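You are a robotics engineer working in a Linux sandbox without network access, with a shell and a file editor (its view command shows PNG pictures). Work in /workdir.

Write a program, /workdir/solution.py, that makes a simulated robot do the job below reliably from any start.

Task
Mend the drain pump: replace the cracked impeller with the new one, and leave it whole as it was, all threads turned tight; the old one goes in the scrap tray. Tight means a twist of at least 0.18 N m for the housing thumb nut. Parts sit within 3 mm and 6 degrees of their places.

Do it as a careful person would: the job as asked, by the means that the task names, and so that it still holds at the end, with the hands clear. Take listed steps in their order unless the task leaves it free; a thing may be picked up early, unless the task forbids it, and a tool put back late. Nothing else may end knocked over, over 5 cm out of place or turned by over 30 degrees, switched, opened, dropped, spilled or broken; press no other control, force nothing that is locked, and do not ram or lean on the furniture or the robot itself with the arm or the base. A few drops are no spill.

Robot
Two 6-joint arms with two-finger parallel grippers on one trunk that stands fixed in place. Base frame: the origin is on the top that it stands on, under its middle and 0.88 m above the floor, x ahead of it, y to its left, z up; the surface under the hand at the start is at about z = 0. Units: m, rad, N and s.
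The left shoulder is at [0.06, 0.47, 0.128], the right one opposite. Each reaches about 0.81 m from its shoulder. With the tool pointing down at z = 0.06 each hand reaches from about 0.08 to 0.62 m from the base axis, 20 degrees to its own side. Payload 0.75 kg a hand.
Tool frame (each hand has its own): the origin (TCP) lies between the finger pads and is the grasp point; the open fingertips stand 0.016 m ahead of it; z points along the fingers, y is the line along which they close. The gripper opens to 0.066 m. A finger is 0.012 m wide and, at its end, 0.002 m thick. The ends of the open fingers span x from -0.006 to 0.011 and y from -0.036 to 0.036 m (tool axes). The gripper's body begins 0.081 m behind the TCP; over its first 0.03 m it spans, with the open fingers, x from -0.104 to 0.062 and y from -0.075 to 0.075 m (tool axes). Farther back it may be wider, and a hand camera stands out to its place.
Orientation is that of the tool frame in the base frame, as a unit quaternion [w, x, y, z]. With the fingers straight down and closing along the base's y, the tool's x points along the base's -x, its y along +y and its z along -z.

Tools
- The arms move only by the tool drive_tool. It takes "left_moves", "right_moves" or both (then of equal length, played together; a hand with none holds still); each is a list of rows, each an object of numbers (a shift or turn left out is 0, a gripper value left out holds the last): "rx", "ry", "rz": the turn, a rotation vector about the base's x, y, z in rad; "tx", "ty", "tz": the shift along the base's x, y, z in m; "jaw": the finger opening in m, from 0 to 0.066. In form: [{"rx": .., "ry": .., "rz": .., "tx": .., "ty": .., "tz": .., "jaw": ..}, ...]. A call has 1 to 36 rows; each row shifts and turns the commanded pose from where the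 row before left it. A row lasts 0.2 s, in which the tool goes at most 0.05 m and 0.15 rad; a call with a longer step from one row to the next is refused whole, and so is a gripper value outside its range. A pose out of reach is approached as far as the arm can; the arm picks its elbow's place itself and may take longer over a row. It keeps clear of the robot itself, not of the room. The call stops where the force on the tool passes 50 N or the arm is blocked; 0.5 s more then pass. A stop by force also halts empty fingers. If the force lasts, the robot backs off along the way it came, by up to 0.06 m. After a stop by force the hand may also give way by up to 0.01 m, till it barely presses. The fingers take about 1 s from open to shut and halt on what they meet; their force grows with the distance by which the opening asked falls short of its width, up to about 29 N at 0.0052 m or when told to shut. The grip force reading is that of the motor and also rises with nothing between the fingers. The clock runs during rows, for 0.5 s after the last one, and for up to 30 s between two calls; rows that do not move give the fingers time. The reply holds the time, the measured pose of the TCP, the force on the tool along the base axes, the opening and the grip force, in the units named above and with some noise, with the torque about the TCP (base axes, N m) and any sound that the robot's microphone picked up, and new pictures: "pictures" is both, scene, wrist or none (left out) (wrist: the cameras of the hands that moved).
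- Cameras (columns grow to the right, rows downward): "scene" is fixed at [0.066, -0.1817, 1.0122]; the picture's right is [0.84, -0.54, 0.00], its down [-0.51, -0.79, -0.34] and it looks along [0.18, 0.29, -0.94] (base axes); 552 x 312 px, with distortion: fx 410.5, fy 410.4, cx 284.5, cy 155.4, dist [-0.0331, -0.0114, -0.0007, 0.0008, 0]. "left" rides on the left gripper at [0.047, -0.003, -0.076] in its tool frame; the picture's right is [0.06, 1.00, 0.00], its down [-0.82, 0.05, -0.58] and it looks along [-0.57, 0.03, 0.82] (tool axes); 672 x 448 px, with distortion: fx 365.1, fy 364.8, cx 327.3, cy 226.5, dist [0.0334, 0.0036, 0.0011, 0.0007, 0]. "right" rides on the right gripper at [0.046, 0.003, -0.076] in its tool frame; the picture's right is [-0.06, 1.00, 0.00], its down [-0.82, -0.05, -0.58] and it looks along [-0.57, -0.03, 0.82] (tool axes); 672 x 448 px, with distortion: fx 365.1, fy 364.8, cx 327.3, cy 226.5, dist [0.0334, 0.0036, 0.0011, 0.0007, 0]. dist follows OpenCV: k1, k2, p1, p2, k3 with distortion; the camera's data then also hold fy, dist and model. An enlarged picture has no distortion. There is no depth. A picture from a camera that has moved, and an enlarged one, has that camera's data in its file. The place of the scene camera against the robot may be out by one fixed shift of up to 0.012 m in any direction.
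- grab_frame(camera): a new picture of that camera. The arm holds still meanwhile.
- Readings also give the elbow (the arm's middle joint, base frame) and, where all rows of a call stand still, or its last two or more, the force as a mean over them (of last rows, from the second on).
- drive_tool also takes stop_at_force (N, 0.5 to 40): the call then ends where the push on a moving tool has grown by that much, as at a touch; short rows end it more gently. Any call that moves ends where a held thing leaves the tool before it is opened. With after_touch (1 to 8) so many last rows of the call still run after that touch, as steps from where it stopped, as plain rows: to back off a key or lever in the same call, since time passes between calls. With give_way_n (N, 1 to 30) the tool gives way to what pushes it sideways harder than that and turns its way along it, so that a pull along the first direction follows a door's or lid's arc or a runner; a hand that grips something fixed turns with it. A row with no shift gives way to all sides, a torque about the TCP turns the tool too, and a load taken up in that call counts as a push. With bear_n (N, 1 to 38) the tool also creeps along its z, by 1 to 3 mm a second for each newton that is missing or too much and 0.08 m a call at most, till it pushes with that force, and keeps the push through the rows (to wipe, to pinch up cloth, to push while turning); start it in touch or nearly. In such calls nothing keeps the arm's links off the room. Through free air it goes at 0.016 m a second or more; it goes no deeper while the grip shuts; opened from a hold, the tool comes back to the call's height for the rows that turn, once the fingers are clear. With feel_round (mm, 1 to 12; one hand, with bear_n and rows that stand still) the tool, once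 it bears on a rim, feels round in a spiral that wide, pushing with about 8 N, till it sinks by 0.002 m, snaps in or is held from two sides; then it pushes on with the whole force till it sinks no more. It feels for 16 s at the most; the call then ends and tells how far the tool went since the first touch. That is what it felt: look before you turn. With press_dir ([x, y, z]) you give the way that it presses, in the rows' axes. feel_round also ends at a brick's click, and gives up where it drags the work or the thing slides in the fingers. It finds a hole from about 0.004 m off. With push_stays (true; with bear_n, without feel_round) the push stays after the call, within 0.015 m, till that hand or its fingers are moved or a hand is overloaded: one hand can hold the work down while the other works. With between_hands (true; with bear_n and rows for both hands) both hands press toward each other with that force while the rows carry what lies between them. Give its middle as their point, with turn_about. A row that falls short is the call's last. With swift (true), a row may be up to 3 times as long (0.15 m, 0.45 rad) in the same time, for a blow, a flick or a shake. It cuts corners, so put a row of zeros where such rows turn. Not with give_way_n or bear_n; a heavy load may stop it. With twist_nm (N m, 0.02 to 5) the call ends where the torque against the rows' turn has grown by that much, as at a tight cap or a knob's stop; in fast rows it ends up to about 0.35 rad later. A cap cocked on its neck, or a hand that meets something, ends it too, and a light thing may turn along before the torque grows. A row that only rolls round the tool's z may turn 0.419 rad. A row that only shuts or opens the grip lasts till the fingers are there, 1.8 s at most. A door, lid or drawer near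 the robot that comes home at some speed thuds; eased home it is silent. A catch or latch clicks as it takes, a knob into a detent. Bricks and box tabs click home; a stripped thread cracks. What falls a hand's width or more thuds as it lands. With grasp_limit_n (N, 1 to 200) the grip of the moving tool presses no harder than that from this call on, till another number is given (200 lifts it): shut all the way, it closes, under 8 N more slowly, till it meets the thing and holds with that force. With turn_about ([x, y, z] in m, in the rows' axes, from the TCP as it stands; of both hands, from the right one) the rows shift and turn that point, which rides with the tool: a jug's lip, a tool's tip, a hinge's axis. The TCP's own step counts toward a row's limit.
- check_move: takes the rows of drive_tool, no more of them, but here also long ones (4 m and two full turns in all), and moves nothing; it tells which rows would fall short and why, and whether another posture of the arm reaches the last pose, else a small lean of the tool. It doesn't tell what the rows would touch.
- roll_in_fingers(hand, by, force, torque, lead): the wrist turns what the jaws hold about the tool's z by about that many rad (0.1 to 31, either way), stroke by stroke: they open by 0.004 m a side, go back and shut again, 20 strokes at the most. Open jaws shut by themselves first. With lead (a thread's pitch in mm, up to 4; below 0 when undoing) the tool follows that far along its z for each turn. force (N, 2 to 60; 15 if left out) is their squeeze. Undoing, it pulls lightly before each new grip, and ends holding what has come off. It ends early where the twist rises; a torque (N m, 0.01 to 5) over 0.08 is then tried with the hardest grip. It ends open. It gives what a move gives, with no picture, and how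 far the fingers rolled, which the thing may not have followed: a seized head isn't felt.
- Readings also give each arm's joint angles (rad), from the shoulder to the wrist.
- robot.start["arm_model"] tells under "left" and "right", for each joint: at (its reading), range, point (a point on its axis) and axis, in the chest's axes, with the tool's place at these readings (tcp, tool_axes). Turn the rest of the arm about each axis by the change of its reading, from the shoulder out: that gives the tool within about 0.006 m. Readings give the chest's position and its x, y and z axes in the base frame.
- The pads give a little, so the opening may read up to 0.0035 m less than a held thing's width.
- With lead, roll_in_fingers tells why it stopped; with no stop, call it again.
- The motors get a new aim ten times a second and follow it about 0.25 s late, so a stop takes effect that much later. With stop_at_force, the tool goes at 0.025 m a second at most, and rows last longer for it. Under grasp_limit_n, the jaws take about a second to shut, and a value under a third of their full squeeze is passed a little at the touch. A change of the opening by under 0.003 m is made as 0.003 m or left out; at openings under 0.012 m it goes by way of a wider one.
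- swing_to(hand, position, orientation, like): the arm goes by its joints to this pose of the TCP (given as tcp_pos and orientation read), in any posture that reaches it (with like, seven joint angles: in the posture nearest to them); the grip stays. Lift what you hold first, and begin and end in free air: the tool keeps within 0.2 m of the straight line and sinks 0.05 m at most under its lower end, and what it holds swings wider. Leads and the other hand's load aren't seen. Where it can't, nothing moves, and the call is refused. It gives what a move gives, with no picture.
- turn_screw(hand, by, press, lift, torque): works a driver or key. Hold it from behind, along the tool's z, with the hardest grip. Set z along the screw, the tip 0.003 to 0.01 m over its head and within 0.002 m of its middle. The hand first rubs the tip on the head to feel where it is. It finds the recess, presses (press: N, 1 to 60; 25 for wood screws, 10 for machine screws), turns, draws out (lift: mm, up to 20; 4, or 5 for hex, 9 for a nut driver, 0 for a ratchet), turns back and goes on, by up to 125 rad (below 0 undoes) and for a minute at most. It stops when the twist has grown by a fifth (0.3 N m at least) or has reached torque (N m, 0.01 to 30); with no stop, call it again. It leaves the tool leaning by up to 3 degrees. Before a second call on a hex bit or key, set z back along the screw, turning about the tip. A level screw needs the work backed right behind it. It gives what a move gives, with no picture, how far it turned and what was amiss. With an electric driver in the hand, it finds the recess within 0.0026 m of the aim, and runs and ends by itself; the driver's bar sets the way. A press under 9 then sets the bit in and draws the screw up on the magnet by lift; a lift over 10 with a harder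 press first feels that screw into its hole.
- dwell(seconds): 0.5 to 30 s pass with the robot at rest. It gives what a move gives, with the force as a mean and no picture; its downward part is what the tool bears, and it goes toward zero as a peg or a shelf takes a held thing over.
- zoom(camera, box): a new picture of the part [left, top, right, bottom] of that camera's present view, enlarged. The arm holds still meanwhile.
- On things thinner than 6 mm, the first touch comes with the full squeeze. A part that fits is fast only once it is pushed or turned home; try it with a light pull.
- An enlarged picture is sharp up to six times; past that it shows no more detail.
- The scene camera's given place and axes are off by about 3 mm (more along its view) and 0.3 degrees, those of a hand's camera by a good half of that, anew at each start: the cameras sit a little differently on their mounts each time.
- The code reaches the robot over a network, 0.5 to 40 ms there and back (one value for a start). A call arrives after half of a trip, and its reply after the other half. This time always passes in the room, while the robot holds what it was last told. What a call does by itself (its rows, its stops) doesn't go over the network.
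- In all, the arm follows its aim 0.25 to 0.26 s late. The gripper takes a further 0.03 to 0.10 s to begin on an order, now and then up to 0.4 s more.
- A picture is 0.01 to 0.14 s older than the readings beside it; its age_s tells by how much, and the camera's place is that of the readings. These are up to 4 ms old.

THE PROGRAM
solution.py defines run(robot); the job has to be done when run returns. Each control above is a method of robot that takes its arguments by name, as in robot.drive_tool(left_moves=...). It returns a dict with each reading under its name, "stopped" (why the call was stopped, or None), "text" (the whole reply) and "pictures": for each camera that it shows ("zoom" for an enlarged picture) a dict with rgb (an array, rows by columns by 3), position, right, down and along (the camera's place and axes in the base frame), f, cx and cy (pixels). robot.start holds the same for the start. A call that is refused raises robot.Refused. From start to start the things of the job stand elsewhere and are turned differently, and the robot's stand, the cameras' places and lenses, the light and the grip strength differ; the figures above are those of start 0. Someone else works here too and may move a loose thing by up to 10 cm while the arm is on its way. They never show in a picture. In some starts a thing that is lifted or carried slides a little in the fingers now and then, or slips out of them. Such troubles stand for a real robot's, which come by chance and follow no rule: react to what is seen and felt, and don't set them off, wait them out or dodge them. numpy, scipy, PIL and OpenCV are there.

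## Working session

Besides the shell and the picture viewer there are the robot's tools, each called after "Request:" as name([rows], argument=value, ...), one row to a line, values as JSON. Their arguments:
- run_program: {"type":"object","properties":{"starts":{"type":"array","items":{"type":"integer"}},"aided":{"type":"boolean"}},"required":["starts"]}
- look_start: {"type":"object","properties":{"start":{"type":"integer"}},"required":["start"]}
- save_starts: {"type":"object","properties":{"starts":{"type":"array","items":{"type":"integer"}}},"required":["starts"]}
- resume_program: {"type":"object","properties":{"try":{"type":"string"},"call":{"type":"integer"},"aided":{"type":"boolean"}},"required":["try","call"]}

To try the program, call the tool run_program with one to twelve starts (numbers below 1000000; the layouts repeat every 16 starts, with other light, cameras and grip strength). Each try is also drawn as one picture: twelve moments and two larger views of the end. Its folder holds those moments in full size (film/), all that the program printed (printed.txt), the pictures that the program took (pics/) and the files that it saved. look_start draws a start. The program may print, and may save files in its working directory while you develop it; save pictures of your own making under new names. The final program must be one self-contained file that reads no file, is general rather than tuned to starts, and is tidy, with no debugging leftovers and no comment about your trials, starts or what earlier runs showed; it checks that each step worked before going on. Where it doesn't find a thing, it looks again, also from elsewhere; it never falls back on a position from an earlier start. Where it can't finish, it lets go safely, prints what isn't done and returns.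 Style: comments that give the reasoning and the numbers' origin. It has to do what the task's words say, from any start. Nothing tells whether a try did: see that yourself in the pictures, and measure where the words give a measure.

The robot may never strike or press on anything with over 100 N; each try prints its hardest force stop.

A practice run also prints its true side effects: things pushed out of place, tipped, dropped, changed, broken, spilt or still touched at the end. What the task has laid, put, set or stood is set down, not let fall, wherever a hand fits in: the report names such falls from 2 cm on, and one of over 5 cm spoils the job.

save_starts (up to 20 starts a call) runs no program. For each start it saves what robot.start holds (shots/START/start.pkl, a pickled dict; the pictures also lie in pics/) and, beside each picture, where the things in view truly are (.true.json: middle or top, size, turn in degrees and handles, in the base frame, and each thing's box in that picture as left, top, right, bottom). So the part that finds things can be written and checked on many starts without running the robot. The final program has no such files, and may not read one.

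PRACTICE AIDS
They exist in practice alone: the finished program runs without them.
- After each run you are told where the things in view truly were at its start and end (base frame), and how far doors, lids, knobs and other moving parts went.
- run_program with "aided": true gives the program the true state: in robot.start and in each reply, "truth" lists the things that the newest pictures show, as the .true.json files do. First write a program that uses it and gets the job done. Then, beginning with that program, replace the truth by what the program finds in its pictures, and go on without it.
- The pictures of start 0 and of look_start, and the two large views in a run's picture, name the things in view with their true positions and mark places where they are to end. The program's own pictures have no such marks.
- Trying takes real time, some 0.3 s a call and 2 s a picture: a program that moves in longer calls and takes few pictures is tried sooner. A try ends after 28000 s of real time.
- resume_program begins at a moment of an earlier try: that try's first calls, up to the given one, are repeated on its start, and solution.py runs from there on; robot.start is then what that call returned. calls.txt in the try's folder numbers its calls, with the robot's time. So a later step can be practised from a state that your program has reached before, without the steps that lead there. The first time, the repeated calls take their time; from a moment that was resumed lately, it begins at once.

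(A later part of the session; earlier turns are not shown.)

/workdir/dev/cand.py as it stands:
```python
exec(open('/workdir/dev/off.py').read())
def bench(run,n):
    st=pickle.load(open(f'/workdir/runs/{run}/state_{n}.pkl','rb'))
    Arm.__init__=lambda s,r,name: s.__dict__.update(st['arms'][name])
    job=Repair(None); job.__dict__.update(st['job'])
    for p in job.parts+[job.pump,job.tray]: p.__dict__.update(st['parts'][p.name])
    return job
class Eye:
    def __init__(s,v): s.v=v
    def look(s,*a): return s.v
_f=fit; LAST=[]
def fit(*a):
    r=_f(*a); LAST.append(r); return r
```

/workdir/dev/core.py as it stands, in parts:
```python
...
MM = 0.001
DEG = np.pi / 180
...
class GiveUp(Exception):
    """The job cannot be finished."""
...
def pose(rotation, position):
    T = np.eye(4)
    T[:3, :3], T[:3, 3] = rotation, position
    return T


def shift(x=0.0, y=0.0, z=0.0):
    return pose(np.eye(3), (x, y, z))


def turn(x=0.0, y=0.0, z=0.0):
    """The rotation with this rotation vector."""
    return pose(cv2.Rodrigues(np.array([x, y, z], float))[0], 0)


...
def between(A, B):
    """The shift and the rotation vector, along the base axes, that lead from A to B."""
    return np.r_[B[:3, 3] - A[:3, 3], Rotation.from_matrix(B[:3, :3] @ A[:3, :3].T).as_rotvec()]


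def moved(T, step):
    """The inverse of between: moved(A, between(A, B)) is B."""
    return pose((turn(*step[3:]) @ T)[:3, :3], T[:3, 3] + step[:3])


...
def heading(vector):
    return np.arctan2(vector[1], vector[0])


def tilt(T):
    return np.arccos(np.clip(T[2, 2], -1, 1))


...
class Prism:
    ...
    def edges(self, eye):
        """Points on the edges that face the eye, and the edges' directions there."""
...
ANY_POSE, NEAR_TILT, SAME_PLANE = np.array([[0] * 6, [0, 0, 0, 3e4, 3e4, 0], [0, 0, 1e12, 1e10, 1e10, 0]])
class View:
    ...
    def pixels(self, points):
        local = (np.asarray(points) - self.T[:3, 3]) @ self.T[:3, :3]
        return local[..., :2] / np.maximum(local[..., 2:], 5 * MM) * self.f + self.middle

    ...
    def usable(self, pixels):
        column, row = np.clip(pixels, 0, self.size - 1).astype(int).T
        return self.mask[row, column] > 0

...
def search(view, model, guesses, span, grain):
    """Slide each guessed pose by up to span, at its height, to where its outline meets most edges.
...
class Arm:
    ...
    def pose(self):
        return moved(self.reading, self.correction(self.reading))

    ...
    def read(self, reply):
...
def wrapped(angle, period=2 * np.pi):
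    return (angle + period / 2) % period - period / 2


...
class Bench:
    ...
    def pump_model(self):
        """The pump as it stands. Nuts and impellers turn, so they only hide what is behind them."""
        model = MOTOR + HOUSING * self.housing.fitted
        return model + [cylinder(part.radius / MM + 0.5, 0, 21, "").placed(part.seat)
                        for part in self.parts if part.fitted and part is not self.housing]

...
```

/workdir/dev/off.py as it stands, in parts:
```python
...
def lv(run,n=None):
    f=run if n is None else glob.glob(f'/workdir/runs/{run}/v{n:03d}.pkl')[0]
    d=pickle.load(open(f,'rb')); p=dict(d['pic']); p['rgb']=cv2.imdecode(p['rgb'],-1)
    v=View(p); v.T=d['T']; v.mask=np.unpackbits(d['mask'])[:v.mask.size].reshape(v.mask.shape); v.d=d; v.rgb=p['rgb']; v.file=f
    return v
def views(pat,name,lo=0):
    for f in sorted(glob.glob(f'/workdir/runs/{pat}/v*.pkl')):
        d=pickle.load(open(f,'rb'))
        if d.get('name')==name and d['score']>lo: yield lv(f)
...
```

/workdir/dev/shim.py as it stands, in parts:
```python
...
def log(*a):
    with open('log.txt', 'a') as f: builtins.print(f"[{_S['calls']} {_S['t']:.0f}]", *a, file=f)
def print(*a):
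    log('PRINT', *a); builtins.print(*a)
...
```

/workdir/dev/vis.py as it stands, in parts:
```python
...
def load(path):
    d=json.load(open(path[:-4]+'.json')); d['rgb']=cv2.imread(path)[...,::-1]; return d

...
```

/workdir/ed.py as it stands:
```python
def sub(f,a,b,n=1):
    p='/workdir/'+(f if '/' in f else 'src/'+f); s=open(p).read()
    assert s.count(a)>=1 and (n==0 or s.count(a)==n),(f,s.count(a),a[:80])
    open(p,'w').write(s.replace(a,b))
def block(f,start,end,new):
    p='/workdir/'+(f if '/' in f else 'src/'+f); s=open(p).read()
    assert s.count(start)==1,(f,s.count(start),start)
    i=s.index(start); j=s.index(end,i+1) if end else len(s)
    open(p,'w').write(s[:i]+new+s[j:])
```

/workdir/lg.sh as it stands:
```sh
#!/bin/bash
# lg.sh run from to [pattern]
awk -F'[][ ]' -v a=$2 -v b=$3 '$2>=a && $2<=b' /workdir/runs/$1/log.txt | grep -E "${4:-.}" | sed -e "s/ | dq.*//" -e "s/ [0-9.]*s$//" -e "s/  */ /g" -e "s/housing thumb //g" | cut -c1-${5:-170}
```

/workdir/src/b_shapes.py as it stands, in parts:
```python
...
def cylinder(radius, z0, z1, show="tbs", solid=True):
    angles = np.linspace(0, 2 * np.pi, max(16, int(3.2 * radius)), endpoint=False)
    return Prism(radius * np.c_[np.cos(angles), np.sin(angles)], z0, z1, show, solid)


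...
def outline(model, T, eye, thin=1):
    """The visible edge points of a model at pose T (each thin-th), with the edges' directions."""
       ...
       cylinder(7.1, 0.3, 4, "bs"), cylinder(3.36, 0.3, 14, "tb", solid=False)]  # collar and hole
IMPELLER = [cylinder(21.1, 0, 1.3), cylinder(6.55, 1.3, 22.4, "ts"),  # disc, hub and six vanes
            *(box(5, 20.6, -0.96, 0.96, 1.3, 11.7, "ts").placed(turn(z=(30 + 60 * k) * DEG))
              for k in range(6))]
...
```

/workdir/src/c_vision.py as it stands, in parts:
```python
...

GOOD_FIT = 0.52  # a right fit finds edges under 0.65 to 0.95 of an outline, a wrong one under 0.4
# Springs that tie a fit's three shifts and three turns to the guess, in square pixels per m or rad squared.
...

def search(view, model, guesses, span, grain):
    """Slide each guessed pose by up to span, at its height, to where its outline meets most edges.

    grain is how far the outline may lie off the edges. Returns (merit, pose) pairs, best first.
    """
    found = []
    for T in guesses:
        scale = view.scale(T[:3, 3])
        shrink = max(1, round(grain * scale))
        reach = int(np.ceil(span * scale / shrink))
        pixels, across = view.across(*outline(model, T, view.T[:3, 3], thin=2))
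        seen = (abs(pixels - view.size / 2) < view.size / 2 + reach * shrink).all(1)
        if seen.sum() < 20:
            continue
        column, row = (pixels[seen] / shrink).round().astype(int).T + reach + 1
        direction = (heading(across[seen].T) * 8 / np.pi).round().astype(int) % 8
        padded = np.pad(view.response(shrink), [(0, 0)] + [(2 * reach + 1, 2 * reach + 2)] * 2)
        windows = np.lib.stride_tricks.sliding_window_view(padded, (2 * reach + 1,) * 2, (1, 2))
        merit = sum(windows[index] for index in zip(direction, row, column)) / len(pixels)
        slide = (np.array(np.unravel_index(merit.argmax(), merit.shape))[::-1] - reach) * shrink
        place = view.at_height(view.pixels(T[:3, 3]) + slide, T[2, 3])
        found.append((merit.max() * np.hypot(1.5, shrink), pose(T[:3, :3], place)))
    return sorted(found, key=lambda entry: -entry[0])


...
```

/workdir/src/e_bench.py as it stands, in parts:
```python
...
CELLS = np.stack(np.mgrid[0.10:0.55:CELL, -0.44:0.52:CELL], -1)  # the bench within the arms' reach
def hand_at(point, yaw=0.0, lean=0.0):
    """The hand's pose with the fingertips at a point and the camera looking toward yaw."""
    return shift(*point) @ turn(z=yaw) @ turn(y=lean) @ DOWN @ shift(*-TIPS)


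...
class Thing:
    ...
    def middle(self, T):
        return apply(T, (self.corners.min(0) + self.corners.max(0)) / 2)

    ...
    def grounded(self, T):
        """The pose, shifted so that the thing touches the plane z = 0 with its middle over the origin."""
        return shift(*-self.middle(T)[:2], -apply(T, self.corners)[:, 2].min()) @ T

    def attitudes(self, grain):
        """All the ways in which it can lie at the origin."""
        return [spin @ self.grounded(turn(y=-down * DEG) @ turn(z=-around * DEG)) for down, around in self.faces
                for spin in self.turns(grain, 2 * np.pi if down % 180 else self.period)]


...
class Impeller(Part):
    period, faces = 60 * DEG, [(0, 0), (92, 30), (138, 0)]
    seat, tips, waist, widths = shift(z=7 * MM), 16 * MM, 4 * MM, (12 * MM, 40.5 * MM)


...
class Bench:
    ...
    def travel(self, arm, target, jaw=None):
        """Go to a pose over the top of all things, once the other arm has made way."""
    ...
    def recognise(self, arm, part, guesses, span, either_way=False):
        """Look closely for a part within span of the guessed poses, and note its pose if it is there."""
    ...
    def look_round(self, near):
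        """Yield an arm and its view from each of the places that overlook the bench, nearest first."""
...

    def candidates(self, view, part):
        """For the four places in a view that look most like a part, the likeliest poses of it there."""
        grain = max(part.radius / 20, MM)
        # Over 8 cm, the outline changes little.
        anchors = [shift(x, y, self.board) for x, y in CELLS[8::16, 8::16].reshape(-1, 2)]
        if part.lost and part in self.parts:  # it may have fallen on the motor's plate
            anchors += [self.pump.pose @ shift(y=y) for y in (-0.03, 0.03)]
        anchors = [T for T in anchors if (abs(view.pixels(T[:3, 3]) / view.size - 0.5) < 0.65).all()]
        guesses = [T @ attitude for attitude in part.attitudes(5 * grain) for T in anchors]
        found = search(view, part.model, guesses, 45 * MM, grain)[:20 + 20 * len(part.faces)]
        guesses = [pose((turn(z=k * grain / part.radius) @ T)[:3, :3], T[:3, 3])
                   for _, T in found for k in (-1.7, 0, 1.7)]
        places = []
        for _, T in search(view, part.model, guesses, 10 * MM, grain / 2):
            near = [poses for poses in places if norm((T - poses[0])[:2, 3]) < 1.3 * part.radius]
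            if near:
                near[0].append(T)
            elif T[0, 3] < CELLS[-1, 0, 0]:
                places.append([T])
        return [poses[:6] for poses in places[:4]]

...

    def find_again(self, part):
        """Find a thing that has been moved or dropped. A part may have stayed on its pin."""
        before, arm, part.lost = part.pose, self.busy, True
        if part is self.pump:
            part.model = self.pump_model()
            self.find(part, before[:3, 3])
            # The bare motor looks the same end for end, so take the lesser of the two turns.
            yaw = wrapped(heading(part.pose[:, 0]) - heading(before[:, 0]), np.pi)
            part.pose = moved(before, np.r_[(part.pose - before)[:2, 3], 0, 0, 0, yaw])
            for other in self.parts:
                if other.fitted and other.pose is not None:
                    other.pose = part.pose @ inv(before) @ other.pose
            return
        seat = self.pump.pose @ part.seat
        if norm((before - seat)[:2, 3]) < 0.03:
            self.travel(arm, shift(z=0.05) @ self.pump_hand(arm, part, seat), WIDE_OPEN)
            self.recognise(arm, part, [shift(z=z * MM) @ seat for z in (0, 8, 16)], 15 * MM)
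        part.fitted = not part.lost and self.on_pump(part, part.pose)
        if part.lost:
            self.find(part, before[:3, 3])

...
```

Request:
resume_program(try="027_start53", call=455, aided=true)

```text
start 53: the program ran to its end; ended at 1138 s after 238 calls; force stops 0; side effects: none; picture: runs/031_start53/film.png
truly, at the start (base frame, m): pump housing middle [0.255, 0.011, 0.118], turned -92.0 degrees; new impeller middle [0.414, 0.139, 0.016], turned 135.0 degrees; housing thumb nut middle [0.277, 0.057, 0.101], turned -92.0 degrees; housing thumb nut middle [0.274, -0.037, 0.101], turned -92.0 degrees; cracked impeller middle [0.275, 0.01, 0.105], turned -92.0 degrees; drainer scrap top [0.285, -0.15, 0.009], turned -92.0 degrees; scrap tray middle [0.285, -0.15, 0.017], turned -92.0 degrees; drain pump motor middle [0.275, 0.01, 0.057], turned -92.0 degrees; drain pump work board middle [0.359, -0.032, -0.001], turned -92.0 degrees; sponge middle [0.489, -0.147, 0.549]; order card middle [0.484, -0.016, 0.534], turned 178.0 degrees; drain pump leaflet middle [0.638, 0.122, 0.125], turned -93.0 degrees; counter zero key middle [0.524, -0.246, 0.026], slid to -0.0 (shut 0.0, open 0.003); token counter switch middle [0.516, -0.281, 0.022], turned to -0.0 degrees (shut 0.0, open 40.0); token counter weighing pan middle [0.603, -0.23, 0.078], slid to 0.0 (shut -0.002, open 0.024); folded tea towel middle [0.565, -0.309, 0.541], turned -91.0 degrees
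truly, at the end (base frame, m): pump housing middle [0.434, 0.097, 0.032], turned -157.0 degrees; new impeller middle [0.38, 0.206, 0.004], turned -53.0 degrees; housing thumb nut middle [0.23, 0.326, 0.0], turned 1.0 degrees; housing thumb nut middle [0.436, -0.162, 0.017], turned -10.0 degrees; cracked impeller middle [0.429, -0.287, 0.004], turned -2.0 degrees; drainer scrap top [0.285, -0.15, 0.009], turned -92.0 degrees; wash card middle [0.251, -0.579, -0.007], turned -177.0 degrees; scrap tray middle [0.285, -0.15, 0.017], turned -92.0 degrees; print key middle [0.525, -0.528, 0.091], slid to -0.0 (shut 0.0, open 0.003); ticket printer switch middle [0.482, -0.569, 0.07], turned to 40.0 degrees (shut 0.0, open 40.0); wash card middle [0.382, -0.573, -0.007], turned -100.0 degrees; token counter switch middle [0.516, -0.281, 0.022], turned to -0.0 degrees (shut 0.0, open 40.0); counter zero key middle [0.524, -0.246, 0.026], slid to -0.0 (shut 0.0, open 0.003); ticket printer lid middle [0.6, -0.53, 0.094], turned to -0.0 degrees (shut 0.0, open 100.0); token counter weighing pan middle [0.603, -0.23, 0.078], slid to 0.0 (shut -0.002, open 0.024); ticket roll middle [0.601, -0.53, 0.056], turned 88.0 degrees
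truly, parts that move: counter zero key slides from 0 (shut) to 3 (open) mm: -0 at the start, -0 to -0 on the way, -0 at the end; token counter switch turns from 0 (shut) to 40 (open) degrees: -0 at the start, -0 to -0 on the way, -0 at the end; token counter weighing pan slides from -2 (shut) to 24 (open) mm: 0 at the start, 0 to 0 on the way, 0 at the end; ticket printer switch turns from 0 (shut) to 40 (open) degrees: 40 at the start, 40 to 40 on the way, 40 at the end; print key slides from 0 (shut) to 3 (open) mm: -0 at the start, -0 to -0 on the way, -0 at the end; ticket printer lid turns from 0 (shut) to 100 (open) degrees: -0 at the start, -0 to -0 on the way, -0 at the end; sealer time dial turns from 0 (shut) to 180 (open) degrees: 60 at the start, 60 to 60 on the way, 60 at the end; sealer arm turns from 0 (shut) to 20 (open) degrees: -0 at the start, -0 to -0 on the way, -0 at the end
Traceback (most recent call last):
  File "solution.py", line 1551, in run
    job.pick_up(part, (arm, g, h))
    ~~~~~~~~~~~^^^^^^^^^^^^^^^^^^^
  File "solution.py", line 1167, in pick_up
    self.approach(arm, part, grasp)
    ~~~~~~~~~~~~~^^^^^^^^^^^^^^^^^^
  File "solution.py", line 1152, in approach
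    arm.steer(lambda: aim(0.025), 3 * MM)
    ~~~~~~~~~^^^^^^^^^^^^^^^^^^^^^^^^^^^^
  File "solution.py", line 620, in steer
    target = aim()
  File "solution.py", line 1152, in <lambda>
    arm.steer(lambda: aim(0.025), 3 * MM)
                      ~~~^^^^^^^
  File "solution.py", line 1148, in aim
    self.track(arm, part)
    ~~~~~~~~~~^^^^^^^^^^^
  File "solution.py", line 1138, in track
    raise Setback(f"the {part.name} is not where it was")
<run_path>.Setback: the left thumb nut is not where it was
```

```bash
cd /workdir; grep -h wide runs/031_start53/log.txt | tail -1 | cut -c1-400; ./lg.sh 031_start53 0 2000 'fit.*nut' 110 | head -4; ./lg.sh 027_start53 0 2000 'fit v(050|162)'; cat > /tmp/c.py <<'E'
exec(open('/workdir/dev/cand.py').read())
tiles=[]
for run in ('029_start49','030_start60','031_start53'):
    for n in re.findall(r'## wide (\d+)',open(f'runs/{run}/log.txt').read()):
        v=lv(run,int(n))
        for t in v.d['truth']:
            if t['tilt']>50 and 'motor' not in t['name']:
                p=v.pixels(np.array(t['centre']))
                if v.usable(p[None])[0]:
                    tiles.append((run,t['name'],cv2.resize(cv2.getRectSubPix(v.rgb[...,::-1].copy(),(130,130) if 'p housing' in t['name'] else (70,70),tuple(p.tolist())),(168,168),interpolation=cv2.INTER_CUBIC)))
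tiles=[t[2] for t in sorted(tiles,key=lambda t:t[:2])]; tiles+=[tiles[0]*0]*(-len(tiles)%8)
cv2.imwrite('/tmp/m.png',np.vstack([np.hstack(tiles[i:i+8]) for i in range(0,len(tiles),8)]))
E
python3 /tmp/c.py
```

```text
[693 1138] ## wide 150 [('pump housing', [0.434, 0.097, 0.032], -157.0, 127), ('new impeller', [0.38, 0.206, 0.004], -53.0, 0), ('housing thumb nut', [0.23, 0.326, 0.0], 1.0, 0), ('housing thumb nut', [0.436, -0.162, 0.017], -10.0, 90), ('cracked impeller', [0.429, -0.287, 0.004], -2.0, 0)]
[568 960] fit v127 nut 0.02 [236.4 250.9 0.1] yaw 66.4 tilt 4.0 
[569 960] fit v128 nut 0.17 [198.7 273.7 -7.9] yaw 52.6 tilt 6.9 
[589 990] fit v131 nut 0.98 [ 228.6 -296. -8.7] yaw -48.5 tilt 0.6 
[592 993] fit v132 nut 0.99 [ 228.5 -296.2 -9.1] yaw -48.5 tilt 0.7 
[177 352] fit v050 nut 0.98 [230.9 241.6 -8. ] yaw 48.3 tilt 0.5 
[664 1019] fit v162 nut 0.93 [232.6 327.2 -8. ] yaw 9.0 tilt 0.1 
```

View /tmp/m.png

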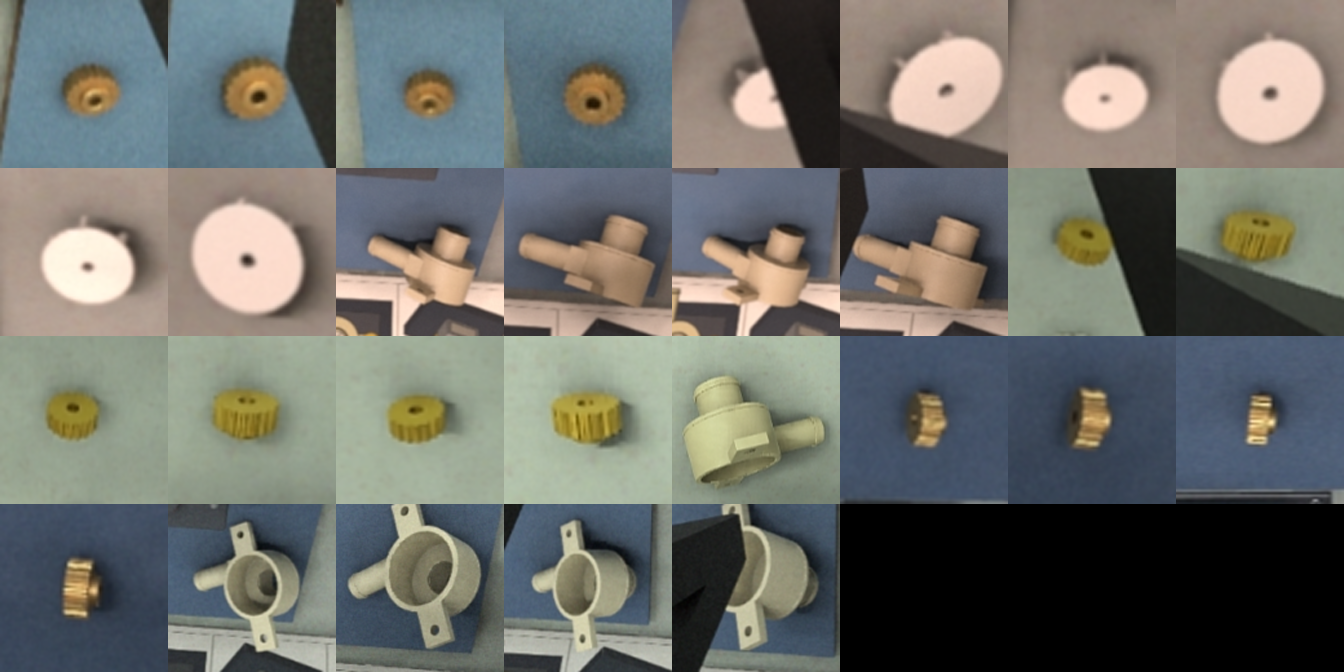

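```bash
cd /workdir && python3 - <<'E'
from ed import *
sub('c_vision.py','''        merit = sum(windows[index] for index in zip(direction, row, column)) / len(pixels)
''','''        # Rare directions count more, or a long straight edge would pass for half of an outline.
        weights = 1 / (np.bincount(direction)[direction] + len(direction) * EVEN)
        merit = np.tensordot(weights / weights.sum() * seen.mean(), windows[direction, row, column], 1)
''')
sub('c_vision.py','GOOD_FIT = 0.52','EVEN = 1/16\nGOOD_FIT = 0.52')
sub('b_shapes.py','''IMPELLER = [cylinder(21.1, 0, 1.3), cylinder(6.55, 1.3, 22.4, "ts"),  # disc, hub and six vanes
''','''IMPELLER = [cylinder(21.1, 0, 1.3), cylinder(2.7, 0, 15, "b", solid=False),  # disc and bore
            cylinder(6.55, 1.3, 22.4, "ts"),  # hub and six vanes
''')
sub('e_bench.py','(92, 30), (138, 0)]','(92, 30), (138, 0), (180, 0)]')
E
python3 build.py; cat > dev/rank.py <<'E'
exec(open('/workdir/dev/cand.py').read())
cv2.setNumThreads(1)
EVEN=float(sys.argv[1])
cases=[]
for run in ('029_start49','030_start60','031_start53'):
    L=open(f'runs/{run}/log.txt').read(); job=bench(run,re.findall(r'\[(\d+) \d+\] ## CHECKPOINT',L)[0])
    for n in re.findall(r'## wide (\d+)',L):
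        v=lv(run,int(n))
        for t in v.d['truth']:
            if t['tilt']>50 and 'motor' not in t['name'] and v.usable(v.pixels([t['centre']]))[0]:
                cases.append((run[:3],job,job.housing if 'p housing' in t['name'] else job.new if 'imp' in t['name'] else job.nuts[0],v,t['centre'],t['tilt']))
job=bench('027_start56',631)
cases+=[('56',job,job.housing,lv('027_start56',n),(.437,.339,0),90) for n in (172,175)]
job=bench('027_start48',re.findall(r'\[(\d+) \d+\] ## CHECKPOINT 2',open('runs/027_start48/log.txt').read())[0])
cases+=[('48',job,job.nuts[0],lv('027_start48',103),(.329,-.326,0),180)]
out={}
for run,job,part,v,c,tl in cases:
    part.lost=True; part.faces=type(part).faces[1:]; t=time.time(); C=job.candidates(v,part)
    r=[k for k,p in enumerate(C) if norm(part.middle(p[0])[:2]-c[:2])<.035]
    out.setdefault((run,part.name,tl),[]).append(f'{r[0]}({"/".join(sorted({str(round(tilt(T)/DEG)) for T in C[r[0]]}))})' if r else '-'); 
for k,o in out.items(): print(EVEN,k,*o)
E
export OMP_NUM_THREADS=1 OPENBLAS_NUM_THREADS=1; time (python3 dev/rank.py 0.03 & python3 dev/rank.py 100; wait)
```

```text
1436 lines
0.03 ('029', 'left thumb nut', 180) 0(180/90) 0(180/90) 2(180) 1(180/90)
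0.03 ('029', 'housing', 121) - 0(121/127) 0(120/121/90) 0(120/121/127)
0.03 ('029', 'new impeller', 180) - 0(180) 0(180) 0(138/180) 0(180) 0(180)
0.03 ('030', 'left thumb nut', 90) 0(90) 2(90) 0(90) 0(180/90) 0(90) -
0.03 ('030', 'housing', 127) 1(127/180)
0.03 ('031', 'left thumb nut', 90) - 2(90) 0(180/90) 1(180/90)
0.03 ('031', 'housing', 127) 0(127) 0(127) 0(127) 0(127)
0.03 ('56', 'housing', 90) 0(120/90) 0(120/90)
0.03 ('48', 'left thumb nut', 180) 0(180/90)
100.0 ('029', 'left thumb nut', 180) - - - -
100.0 ('029', 'housing', 121) 2(121/127) 0(120/121/127) 0(121) 0(121/127/90)
100.0 ('029', 'new impeller', 180) - 0(180) 0(180) 0(138/180) 0(180) 0(180)
100.0 ('030', 'left thumb nut', 90) - - - - 3(90) -
100.0 ('030', 'housing', 127) -
100.0 ('031', 'left thumb nut', 90) - - - -
100.0 ('031', 'housing', 127) 0(127) 0(127) 0(127/90) -
100.0 ('56', 'housing', 90) 2(90) -
100.0 ('48', 'left thumb nut', 180) -
real	4m52.894s
user	9m31.276s
sys	0m5.044s
```

```bash
cd /workdir && cat > dev/rank2.py <<'E'
exec(open('/workdir/dev/cand.py').read())
cv2.setNumThreads(1)
EVEN=float(sys.argv[1]); out={}
for run in sorted(glob.glob('runs/027_*')):
    run=run[5:]; L=open(f'runs/{run}/log.txt').read(); cps=re.findall(r'\[(\d+) \d+\] ## CHECKPOINT',L)
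    job=bench(run,cps[1]); n1,n2,n3=(pickle.load(open(f'runs/{run}/state_{cps[k]}.pkl','rb'))['n'] for k in (1,2,4)); j2=bench(run,cps[2])
    for f in sorted(glob.glob(f'runs/{run}/v*.pkl')):
        n=int(f[-7:-4])
        if n>n3 or f' v{n:03d} ' in L: continue
        v=lv(f)
        for part in (job.pump,job.tray,job.new) if n<=n1 else (j2.nuts[0],) if n>n2 else ():
            part.faces=[(0,0)]
            if v.usable(v.pixels(outline(part.model,part.pose,v.T[:3,3])[0])).mean()>.5:
                C=job.candidates(v,part); r=[k for k,p in enumerate(C) if norm((p[0]-part.pose)[:2,3])<.05]
                ok=r and any(abs(wrapped(heading(T[:,0])-heading(part.pose[:,0]),np.pi))<.3 for T in C[r[0]]) or part.radius<.03
                out.setdefault(part.name,[]).append((str(r[0]) if ok else 'y') if r else '-')
for k,o in out.items(): print(EVEN,k,*o)
E
export OMP_NUM_THREADS=1 OPENBLAS_NUM_THREADS=1; time (python3 dev/rank2.py 0.04 & python3 dev/rank2.py 100; wait)
cat > dev/resight.py <<'E'
# replay all pump sightings of a batch; compare scores
exec(open('/workdir/dev/cand.py').read())
cv2.setNumThreads(1); EVEN=float(sys.argv[1]); R=[]
for run in sorted(glob.glob('runs/027_*')):
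    run=run[5:]; job=bench(run,0); L=open(f'runs/{run}/log.txt').read()
    for v in views(run,'pump',.5):
        g=v.d['guesses']
        if len(g)!=3 or norm((g[0]-v.d['fitT'])[:3,3])<2*MM: continue
        for p,f in zip(job.parts,v.d['fitted']): p.fitted=f
        flat='flat' in re.search(f'fit v{v.file[-7:-4]}.*',L)[0]; m=job.pump_model()
        G=[T for _,T in search(v,m,[g[0]@turn(z=y*DEG) for y in range(-6,7,2)],(10 if flat else 25)*MM,MM)[:2]]
        sc,T=fit(v,m,[g[0]]+G,SAME_PLANE if flat else ANY_POSE); R.append((sc-v.d['score'],norm((T-v.d['fitT'])[:3,3])*1e3,flat))
R=np.array(R); print(EVEN,len(R),R[:,2].sum(),'dscore',R[:,0].mean().round(3),np.sort(R[:,0])[:6],'dpos',np.sort(R[:,1])[-6:])
E
time (python3 dev/resight.py 0.04 & python3 dev/resight.py 100; wait)
```

```text
0.04 pump 0 0 0 - 0 0 0 0 0 0 0 0 0 0
0.04 scrap tray 0 0 0 0 0 0 0 0 0 0 0 0 0 0 0 0 0 0
0.04 new impeller - 0 0 0 0 0 0 0 1 0 0 0 0 0 1 0 0 0 1 0 0 0 0 0 0
0.04 left thumb nut 0 0 0 0 0 0 0 0 0 0 0 1
100.0 pump 0 0 0 0 0 0 0 0 0 0 0 0 0 0
100.0 scrap tray 1 0 0 0 0 0 0 0 0 0 1 0 2 0 0 0 0 0
100.0 new impeller - 2 0 0 0 0 0 0 0 0 0 0 0 0 0 0 0 0 1 0 0 0 0 0 0
100.0 left thumb nut 0 0 0 0 0 0 0 0 0 0 0 1
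0.04 86 0.0 dscore 0.001 [-0.294 -0.084 -0.052 -0.023 -0.021 -0.017] dpos [2.824 2.939 3.634 3.653 3.724 3.912]
100.0 86 0.0 dscore 0.004 [-0.052 -0.021 -0.009 -0.007 -0.003 -0.002] dpos [0.211 0.714 2.167 3.653 3.724 3.912]
real	2m42.227s
user	5m14.377s
sys	0m2.507s

real	1m1.353s
user	1m53.086s
sys	0m3.752s
```

```bash
cd /workdir && python3 - <<'E'
from ed import *
sub('c_vision.py','EVEN = 1/16\n','')
sub('c_vision.py','''def search(view, model, guesses, span, grain):''','''def search(view, model, guesses, span, grain, even=False):''')
sub('c_vision.py','''    grain is how far the outline may lie off the edges. Returns (merit, pose) pairs, best first.
''','''    grain is how far the outline may lie off the edges. With even, all directions count about alike, so
    that one long edge does not pass for half of an outline. Returns (merit, pose) pairs, best first.
''')
sub('c_vision.py','''        # Rare directions count more, or a long straight edge would pass for half of an outline.
        weights = 1 / (np.bincount(direction)[direction] + len(direction) * EVEN)
''','''        weights = 1 / (1 + 30 * even * np.bincount(direction)[direction] / len(direction))
''')
sub('e_bench.py','''    def attitudes(self, grain):
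        """All the ways in which it can lie at the origin."""
        return [spin @ self.grounded(turn(y=-down * DEG) @ turn(z=-around * DEG)) for down, around in self.faces
''','''    def attitudes(self, faces, grain):
        """All the ways in which it can lie at the origin on these faces."""
        return [spin @ self.grounded(turn(y=-down * DEG) @ turn(z=-around * DEG)) for down, around in faces
''')
block('e_bench.py','    def candidates(','    def find_again(','''    def candidates(self, view, part, faces):
        """For the four places in a view that look most like a part, the likeliest poses of it there."""
        grain, even = max(part.radius / 20, MM), part is not self.pump
        # Over 8 cm, the outline changes little.
        anchors = [shift(x, y, self.board) for x, y in CELLS[8::16, 8::16].reshape(-1, 2)]
        if part.lost and part in self.parts:  # it may have fallen on the motor's plate
            anchors += [self.pump.pose @ shift(y=y) for y in (-0.03, 0.03)]
        anchors = [T for T in anchors if (abs(view.pixels(T[:3, 3]) / view.size - 0.5) < 0.65).all()]
        guesses = [T @ attitude for attitude in part.attitudes(faces, 5 * grain) for T in anchors]
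        found = search(view, part.model, guesses, 45 * MM, grain, even)[:20 + 20 * len(faces)]
        guesses = [moved(T, np.r_[np.zeros(5), k * grain / part.radius]) for _, T in found for k in (-1.7, 0, 1.7)]
        places = []
        for _, T in search(view, part.model, guesses, 10 * MM, grain / 2, even):
            near = [poses for poses in places if norm((T - poses[0])[:2, 3]) < 1.3 * part.radius]
            if not near and T[0, 3] < CELLS[-1, 0, 0]:
                places.append([T])
            elif near and all(norm(between(T, U)[3:]) > 10 * DEG for U in near[0]):
                near[0].append(T)
        return [poses[:2 + 4 * len(faces)] for poses in places[:4]]

    def confirm(self, arm, part):
        """Whether what was just seen is neither a like thing that is known, nor a picture on the leaflet.

        A picture stands nearer or farther than its size suggests, so it shifts as the hand moves.
        """
        x, y, _ = place = part.pose[:3, 3]
        part.lost = True
        alike = [self.pump] if part is self.tray else [
            twin for twin in self.parts if twin.model is part.model and twin is not part]
        if any(norm((other.pose[:3, 3] - place)[:2]) < 1.3 * part.radius for other in alike):
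            return False
        self.travel(arm, hand_at((min(x - 0.04, 0.44), y, self.board + 0.18)))
        return self.recognise(arm, part, [part.pose], 20 * MM, either_way=True)

    def find(self, part, near):
        """Search the bench for a thing, twice if need be. Returns the arm that then has it in view."""
        # A small part may hang over the board's edge, tilted by up to 30 degrees.
        tilts = [turn(0.45 * np.cos(a), 0.45 * np.sin(a)) for a in np.arange(8) * np.pi / 4 if part.radius < 0.03]
        for any_face in (part.lost, True):
            for arm, view in self.look_round(np.asarray(near)):
                for faces in (part.faces[:1], part.faces[1:] * any_face):
                    for poses in self.candidates(view, part, faces):
                        guesses = poses + [poses[0] @ R for R in tilts]
                        if self.recognise(arm, part, guesses, 15 * MM) and self.confirm(arm, part):
                            return arm
        raise GiveUp(f"the {part.name} is nowhere to be seen")

''')
E
python3 go.py 029_start49 5
```

```text
1550 lines
call 715
```

Request:
resume_program(try="029_start49", call=715, aided=true)

```text
start 49: the program ran to its end; ended at 2385 s after 1028 calls; force stops 0; side effects: none; picture: runs/032_start49/film.png
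truly, at the start (base frame, m): pump housing middle [0.237, 0.058, 0.12], turned -92.0 degrees; new impeller middle [0.454, 0.19, 0.019], turned 131.0 degrees; housing thumb nut middle [0.26, 0.104, 0.103], turned -92.0 degrees; housing thumb nut middle [0.256, 0.01, 0.103], turned -92.0 degrees; cracked impeller middle [0.258, 0.057, 0.108], turned -92.0 degrees; drainer scrap top [0.266, -0.103, 0.011], turned -92.0 degrees; drain pump motor middle [0.258, 0.057, 0.059], turned -92.0 degrees; scrap tray middle [0.266, -0.103, 0.02], turned -92.0 degrees; order card middle [0.467, 0.028, 0.536], turned 178.0 degrees; drain pump work board middle [0.341, 0.014, 0.001], turned -92.0 degrees; bag of socks middle [0.583, 0.199, 0.543]; counter zero key middle [0.504, -0.201, 0.028], slid to -0.0 (shut 0.0, open 0.003); drain pump leaflet middle [0.618, 0.172, 0.128], turned -92.0 degrees; token counter switch middle [0.495, -0.236, 0.024], turned to -0.0 degrees (shut 0.0, open 40.0); token counter weighing pan middle [0.583, -0.187, 0.08], slid to 0.0 (shut -0.002, open 0.024); peg tray middle [0.623, 0.047, 0.55], turned -92.0 degrees
truly, at the end (base frame, m): pump housing middle [0.238, 0.058, 0.12], turned -92.0 degrees; new impeller middle [0.258, 0.057, 0.108], turned -151.0 degrees; housing thumb nut middle [0.26, 0.104, 0.103], turned 180.0 degrees; housing thumb nut middle [0.283, -0.296, 0.007], turned 12.0 degrees; cracked impeller middle [0.346, -0.198, 0.007], turned 171.0 degrees; drainer scrap top [0.265, -0.102, 0.011], turned -92.0 degrees; wash card middle [0.228, -0.532, -0.004], turned -177.0 degrees; ticket printer switch middle [0.458, -0.524, 0.073], turned to 40.0 degrees (shut 0.0, open 40.0); print key middle [0.502, -0.484, 0.093], slid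 to -0.0 (shut 0.0, open 0.003); wash card middle [0.358, -0.528, -0.004], turned -100.0 degrees; token counter switch middle [0.495, -0.236, 0.024], turned to -0.0 degrees (shut 0.0, open 40.0); ticket printer lid middle [0.577, -0.487, 0.096], turned to -0.0 degrees (shut 0.0, open 100.0); scrap tray middle [0.265, -0.102, 0.02], turned -92.0 degrees; counter zero key middle [0.504, -0.201, 0.028], slid to -0.0 (shut 0.0, open 0.003); ticket roll middle [0.578, -0.487, 0.059], turned 88.0 degrees; drain pump motor middle [0.258, 0.057, 0.059], turned -92.0 degrees
truly, parts that move: counter zero key slides from 0 (shut) to 3 (open) mm: -0 at the start, -0 to -0 on the way, -0 at the end; token counter switch turns from 0 (shut) to 40 (open) degrees: -0 at the start, -0 to -0 on the way, -0 at the end; token counter weighing pan slides from -2 (shut) to 24 (open) mm: 0 at the start, 0 to 24 on the way, -0 at the end; sealer time dial turns from 0 (shut) to 180 (open) degrees: 120 at the start, 120 to 120 on the way, 120 at the end; sealer arm turns from 0 (shut) to 20 (open) degrees: -0 at the start, -0 to -0 on the way, -0 at the end; ticket printer lid turns from 0 (shut) to 100 (open) degrees: -0 at the start, -0 to -0 on the way, -0 at the end; print key slides from 0 (shut) to 3 (open) mm: -0 at the start, -0 to -0 on the way, -0 at the end; ticket printer switch turns from 0 (shut) to 40 (open) degrees: 40 at the start, 40 to 40 on the way, 40 at the end
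The left thumb nut is down to 0.4 mm and took 0.38 N m.
Setback: the right thumb nut is not where it was.
Setback: the hand does not get to its place.
Setback: the fingers did not close on the right thumb nut.
Setback: the right thumb nut is not where it was.
Setback: the right thumb nut is not where it was.
Given up: no hand can carry the right thumb nut from where it is. Not done: fasten the right thumb nut; check the tray for the cracked impeller
```

```bash
cd /workdir; ./lg.sh 032_start49 0 3000 'CHECK|PRINT|grip|STOP|heard|plan|found|lower' 190 | sed -e 's/\[(.*//' | head -90
```

```text
[715 1157] ## CHECKPOINT 5 put_on new impeller
[726 1176] ## found new impeller [373.7 261.1 15.9] yaw -143.5 tilt 179.4 
[733 1183] ## plan new impeller left [372. 255. 21.] yaw -108 lean 20 | [303. 354. 35.] yaw -82 lean 52 |
[747 1200] ## grip new impeller 0.0406
[772 1234] ## lower True [ -1.4 0.2 -26.2] [ 1. 0.4 -0.4] 20.9
[791 1265] ## found new impeller [300.1 313.1 14.1] yaw 74.1 tilt 138.7 
[798 1272] ## plan new impeller left [303. 322. 21.] yaw 74 lean 20 | [333. 429. 34.] yaw -82 lean 52 |
[812 1288] ## grip new impeller 0.0409
[833 1319] ## lower True [ -1.1 -0.5 -26.6] [ 0.3 0.6 -0.1] 16.6
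[850 1342] ## found new impeller [329.8 446.6 -5.9] yaw 31.8 tilt 0.8 
[850 1342] ## plan new impeller left [333. 447. 26.] yaw -8 lean 1 | [261. 60. 125.] yaw -92 lean 0 |
[867 1359] ## grip new impeller 0.0114
[911 1404] ## lower True [ 0.8 0.4 -7.6] [-1.2 0.5 -0.1] 9.3
[936 1424] ## lower False [-0.4 -0.3 2.4] [-1.3 -0.4 -0.3] 0.5
[943 1430] ## lower True [ 0.2 -0.2 -5. ] [ 0.1 0.1 -0.1] 8.3
[947 1434] ## heard: snap
[955 1440] ## CHECKPOINT 6 put_on housing
[967 1473] ## found housing [469. 142.2 52.6] yaw 94.6 tilt 121.5 
[973 1481] ## plan housing left [418. 160. 32.] yaw 160 lean 35 | [300. 299. 85.] yaw 18 lean 52 |
[991 1505] ## grip housing 0.0303
[1012 1540] ## lower True [ -2.1 1.2 -23.7] [-0. 0.7 -0.1] 14.1
[1028 1561] ## found housing [280.8 296.9 -5.2] yaw -145.7 tilt 0.2 
[1028 1561] ## plan housing left [279. 295. 53.] yaw -128 lean 0 | [264. 64. 144.] yaw 16 lean 0 |
[1045 1581] ## grip housing 0.0304
[1075 1616] ## lower True [-1.7 2. -6.1] [-0.2 0.1 0. ] 8.4
[1086 1626] ## lower False [0.3 0.3 1.8] [-1.1 -0.7 -0.1] -2.3
[1093 1633] ## lower True [-0.5 -0.5 -4. ] [-0. 0.1 -0.1] 12.7
[1101 1640] ## CHECKPOINT 7 fasten left thumb nut
[1111 1652] ## found left thumb nut [408.2 343.9 -4.3] yaw 1.5 tilt 0.5 
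[1111 1652] ## plan left thumb nut left [411. 343. 18.] yaw -29 lean 1 | [263. 107. 115.] yaw -92 lean 0 |
[1125 1666] ## grip left thumb nut 0.0236
[1152 1697] ## lower True [-0. -0.3 -2.6] [-0.5 -0.7 -0.1] 8.3
[1403 2008] PRINT The left thumb nut is down to 0.4 mm and took 0.38 N m.
[1403 2008] ## CHECKPOINT 8 fasten right thumb nut
[1416 2027] ## found right thumb nut [ 419.9 -138.2 20.8] yaw -5.5 tilt 178.8 
[1423 2035] ## plan right thumb nut right [ 414. -136. 26.] yaw 155 lean 20 | [ 286. -295. 29.] yaw 98 lean 52 |
[1440 2055] ## grip right thumb nut 0.0241
[1466 2090] ## lower True [ -2.5 -1. -16. ] [-1. 0.2 0.3] 14.8
[1519 2142] ## found right thumb nut [545.9 -99.4 22.2] yaw -9.6 tilt 82.9 
[1525 2150] ## plan right thumb nut right [546. -93. 35.] yaw 88 lean 25 | [ 432. -305. 27.] yaw 58 lean 52 |
[1531 2158] PRINT Setback: the right thumb nut is not where it was.
[1563 2188] ## found right thumb nut [ 343.8 -188.2 17.2] yaw -8.2 tilt 86.7 
[1570 2195] ## plan right thumb nut right [ 344. -173. 27.] yaw 88 lean 20 | [ 432. -306. 24.] yaw 58 lean 52 |
[1609 2229] PRINT Setback: the hand does not get to its place.
[1622 2246] ## plan right thumb nut right [ 351. -176. 42.] yaw 88 lean 20 | [ 431. -306. 23.] yaw 58 lean 52 |
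[1652 2274] PRINT Setback: the fingers did not close on the right thumb nut.
[1664 2290] ## plan right thumb nut right [ 338. -176. 54.] yaw 88 lean 35 | [ 431. -306. 23.] yaw 58 lean 52 |
[1671 2299] PRINT Setback: the right thumb nut is not where it was.
[1688 2319] ## found right thumb nut [323. 9.2 -6.8] yaw -111.6 tilt 71.7 
[1696 2330] ## plan right thumb nut left [335. 9. 7.] yaw -2 lean 5 | [395. 279. 24.] yaw -42 lean 52 |
[1711 2345] PRINT Setback: the right thumb nut is not where it was.
[1733 2372] ## found right thumb nut [553.6 -30.8 -7.2] yaw -155.1 tilt 86.2 
[1739 2379] PRINT Given up: no hand can carry the right thumb nut from where it is. Not done: fasten the right thumb nut; check the tray for the cracked impeller
```

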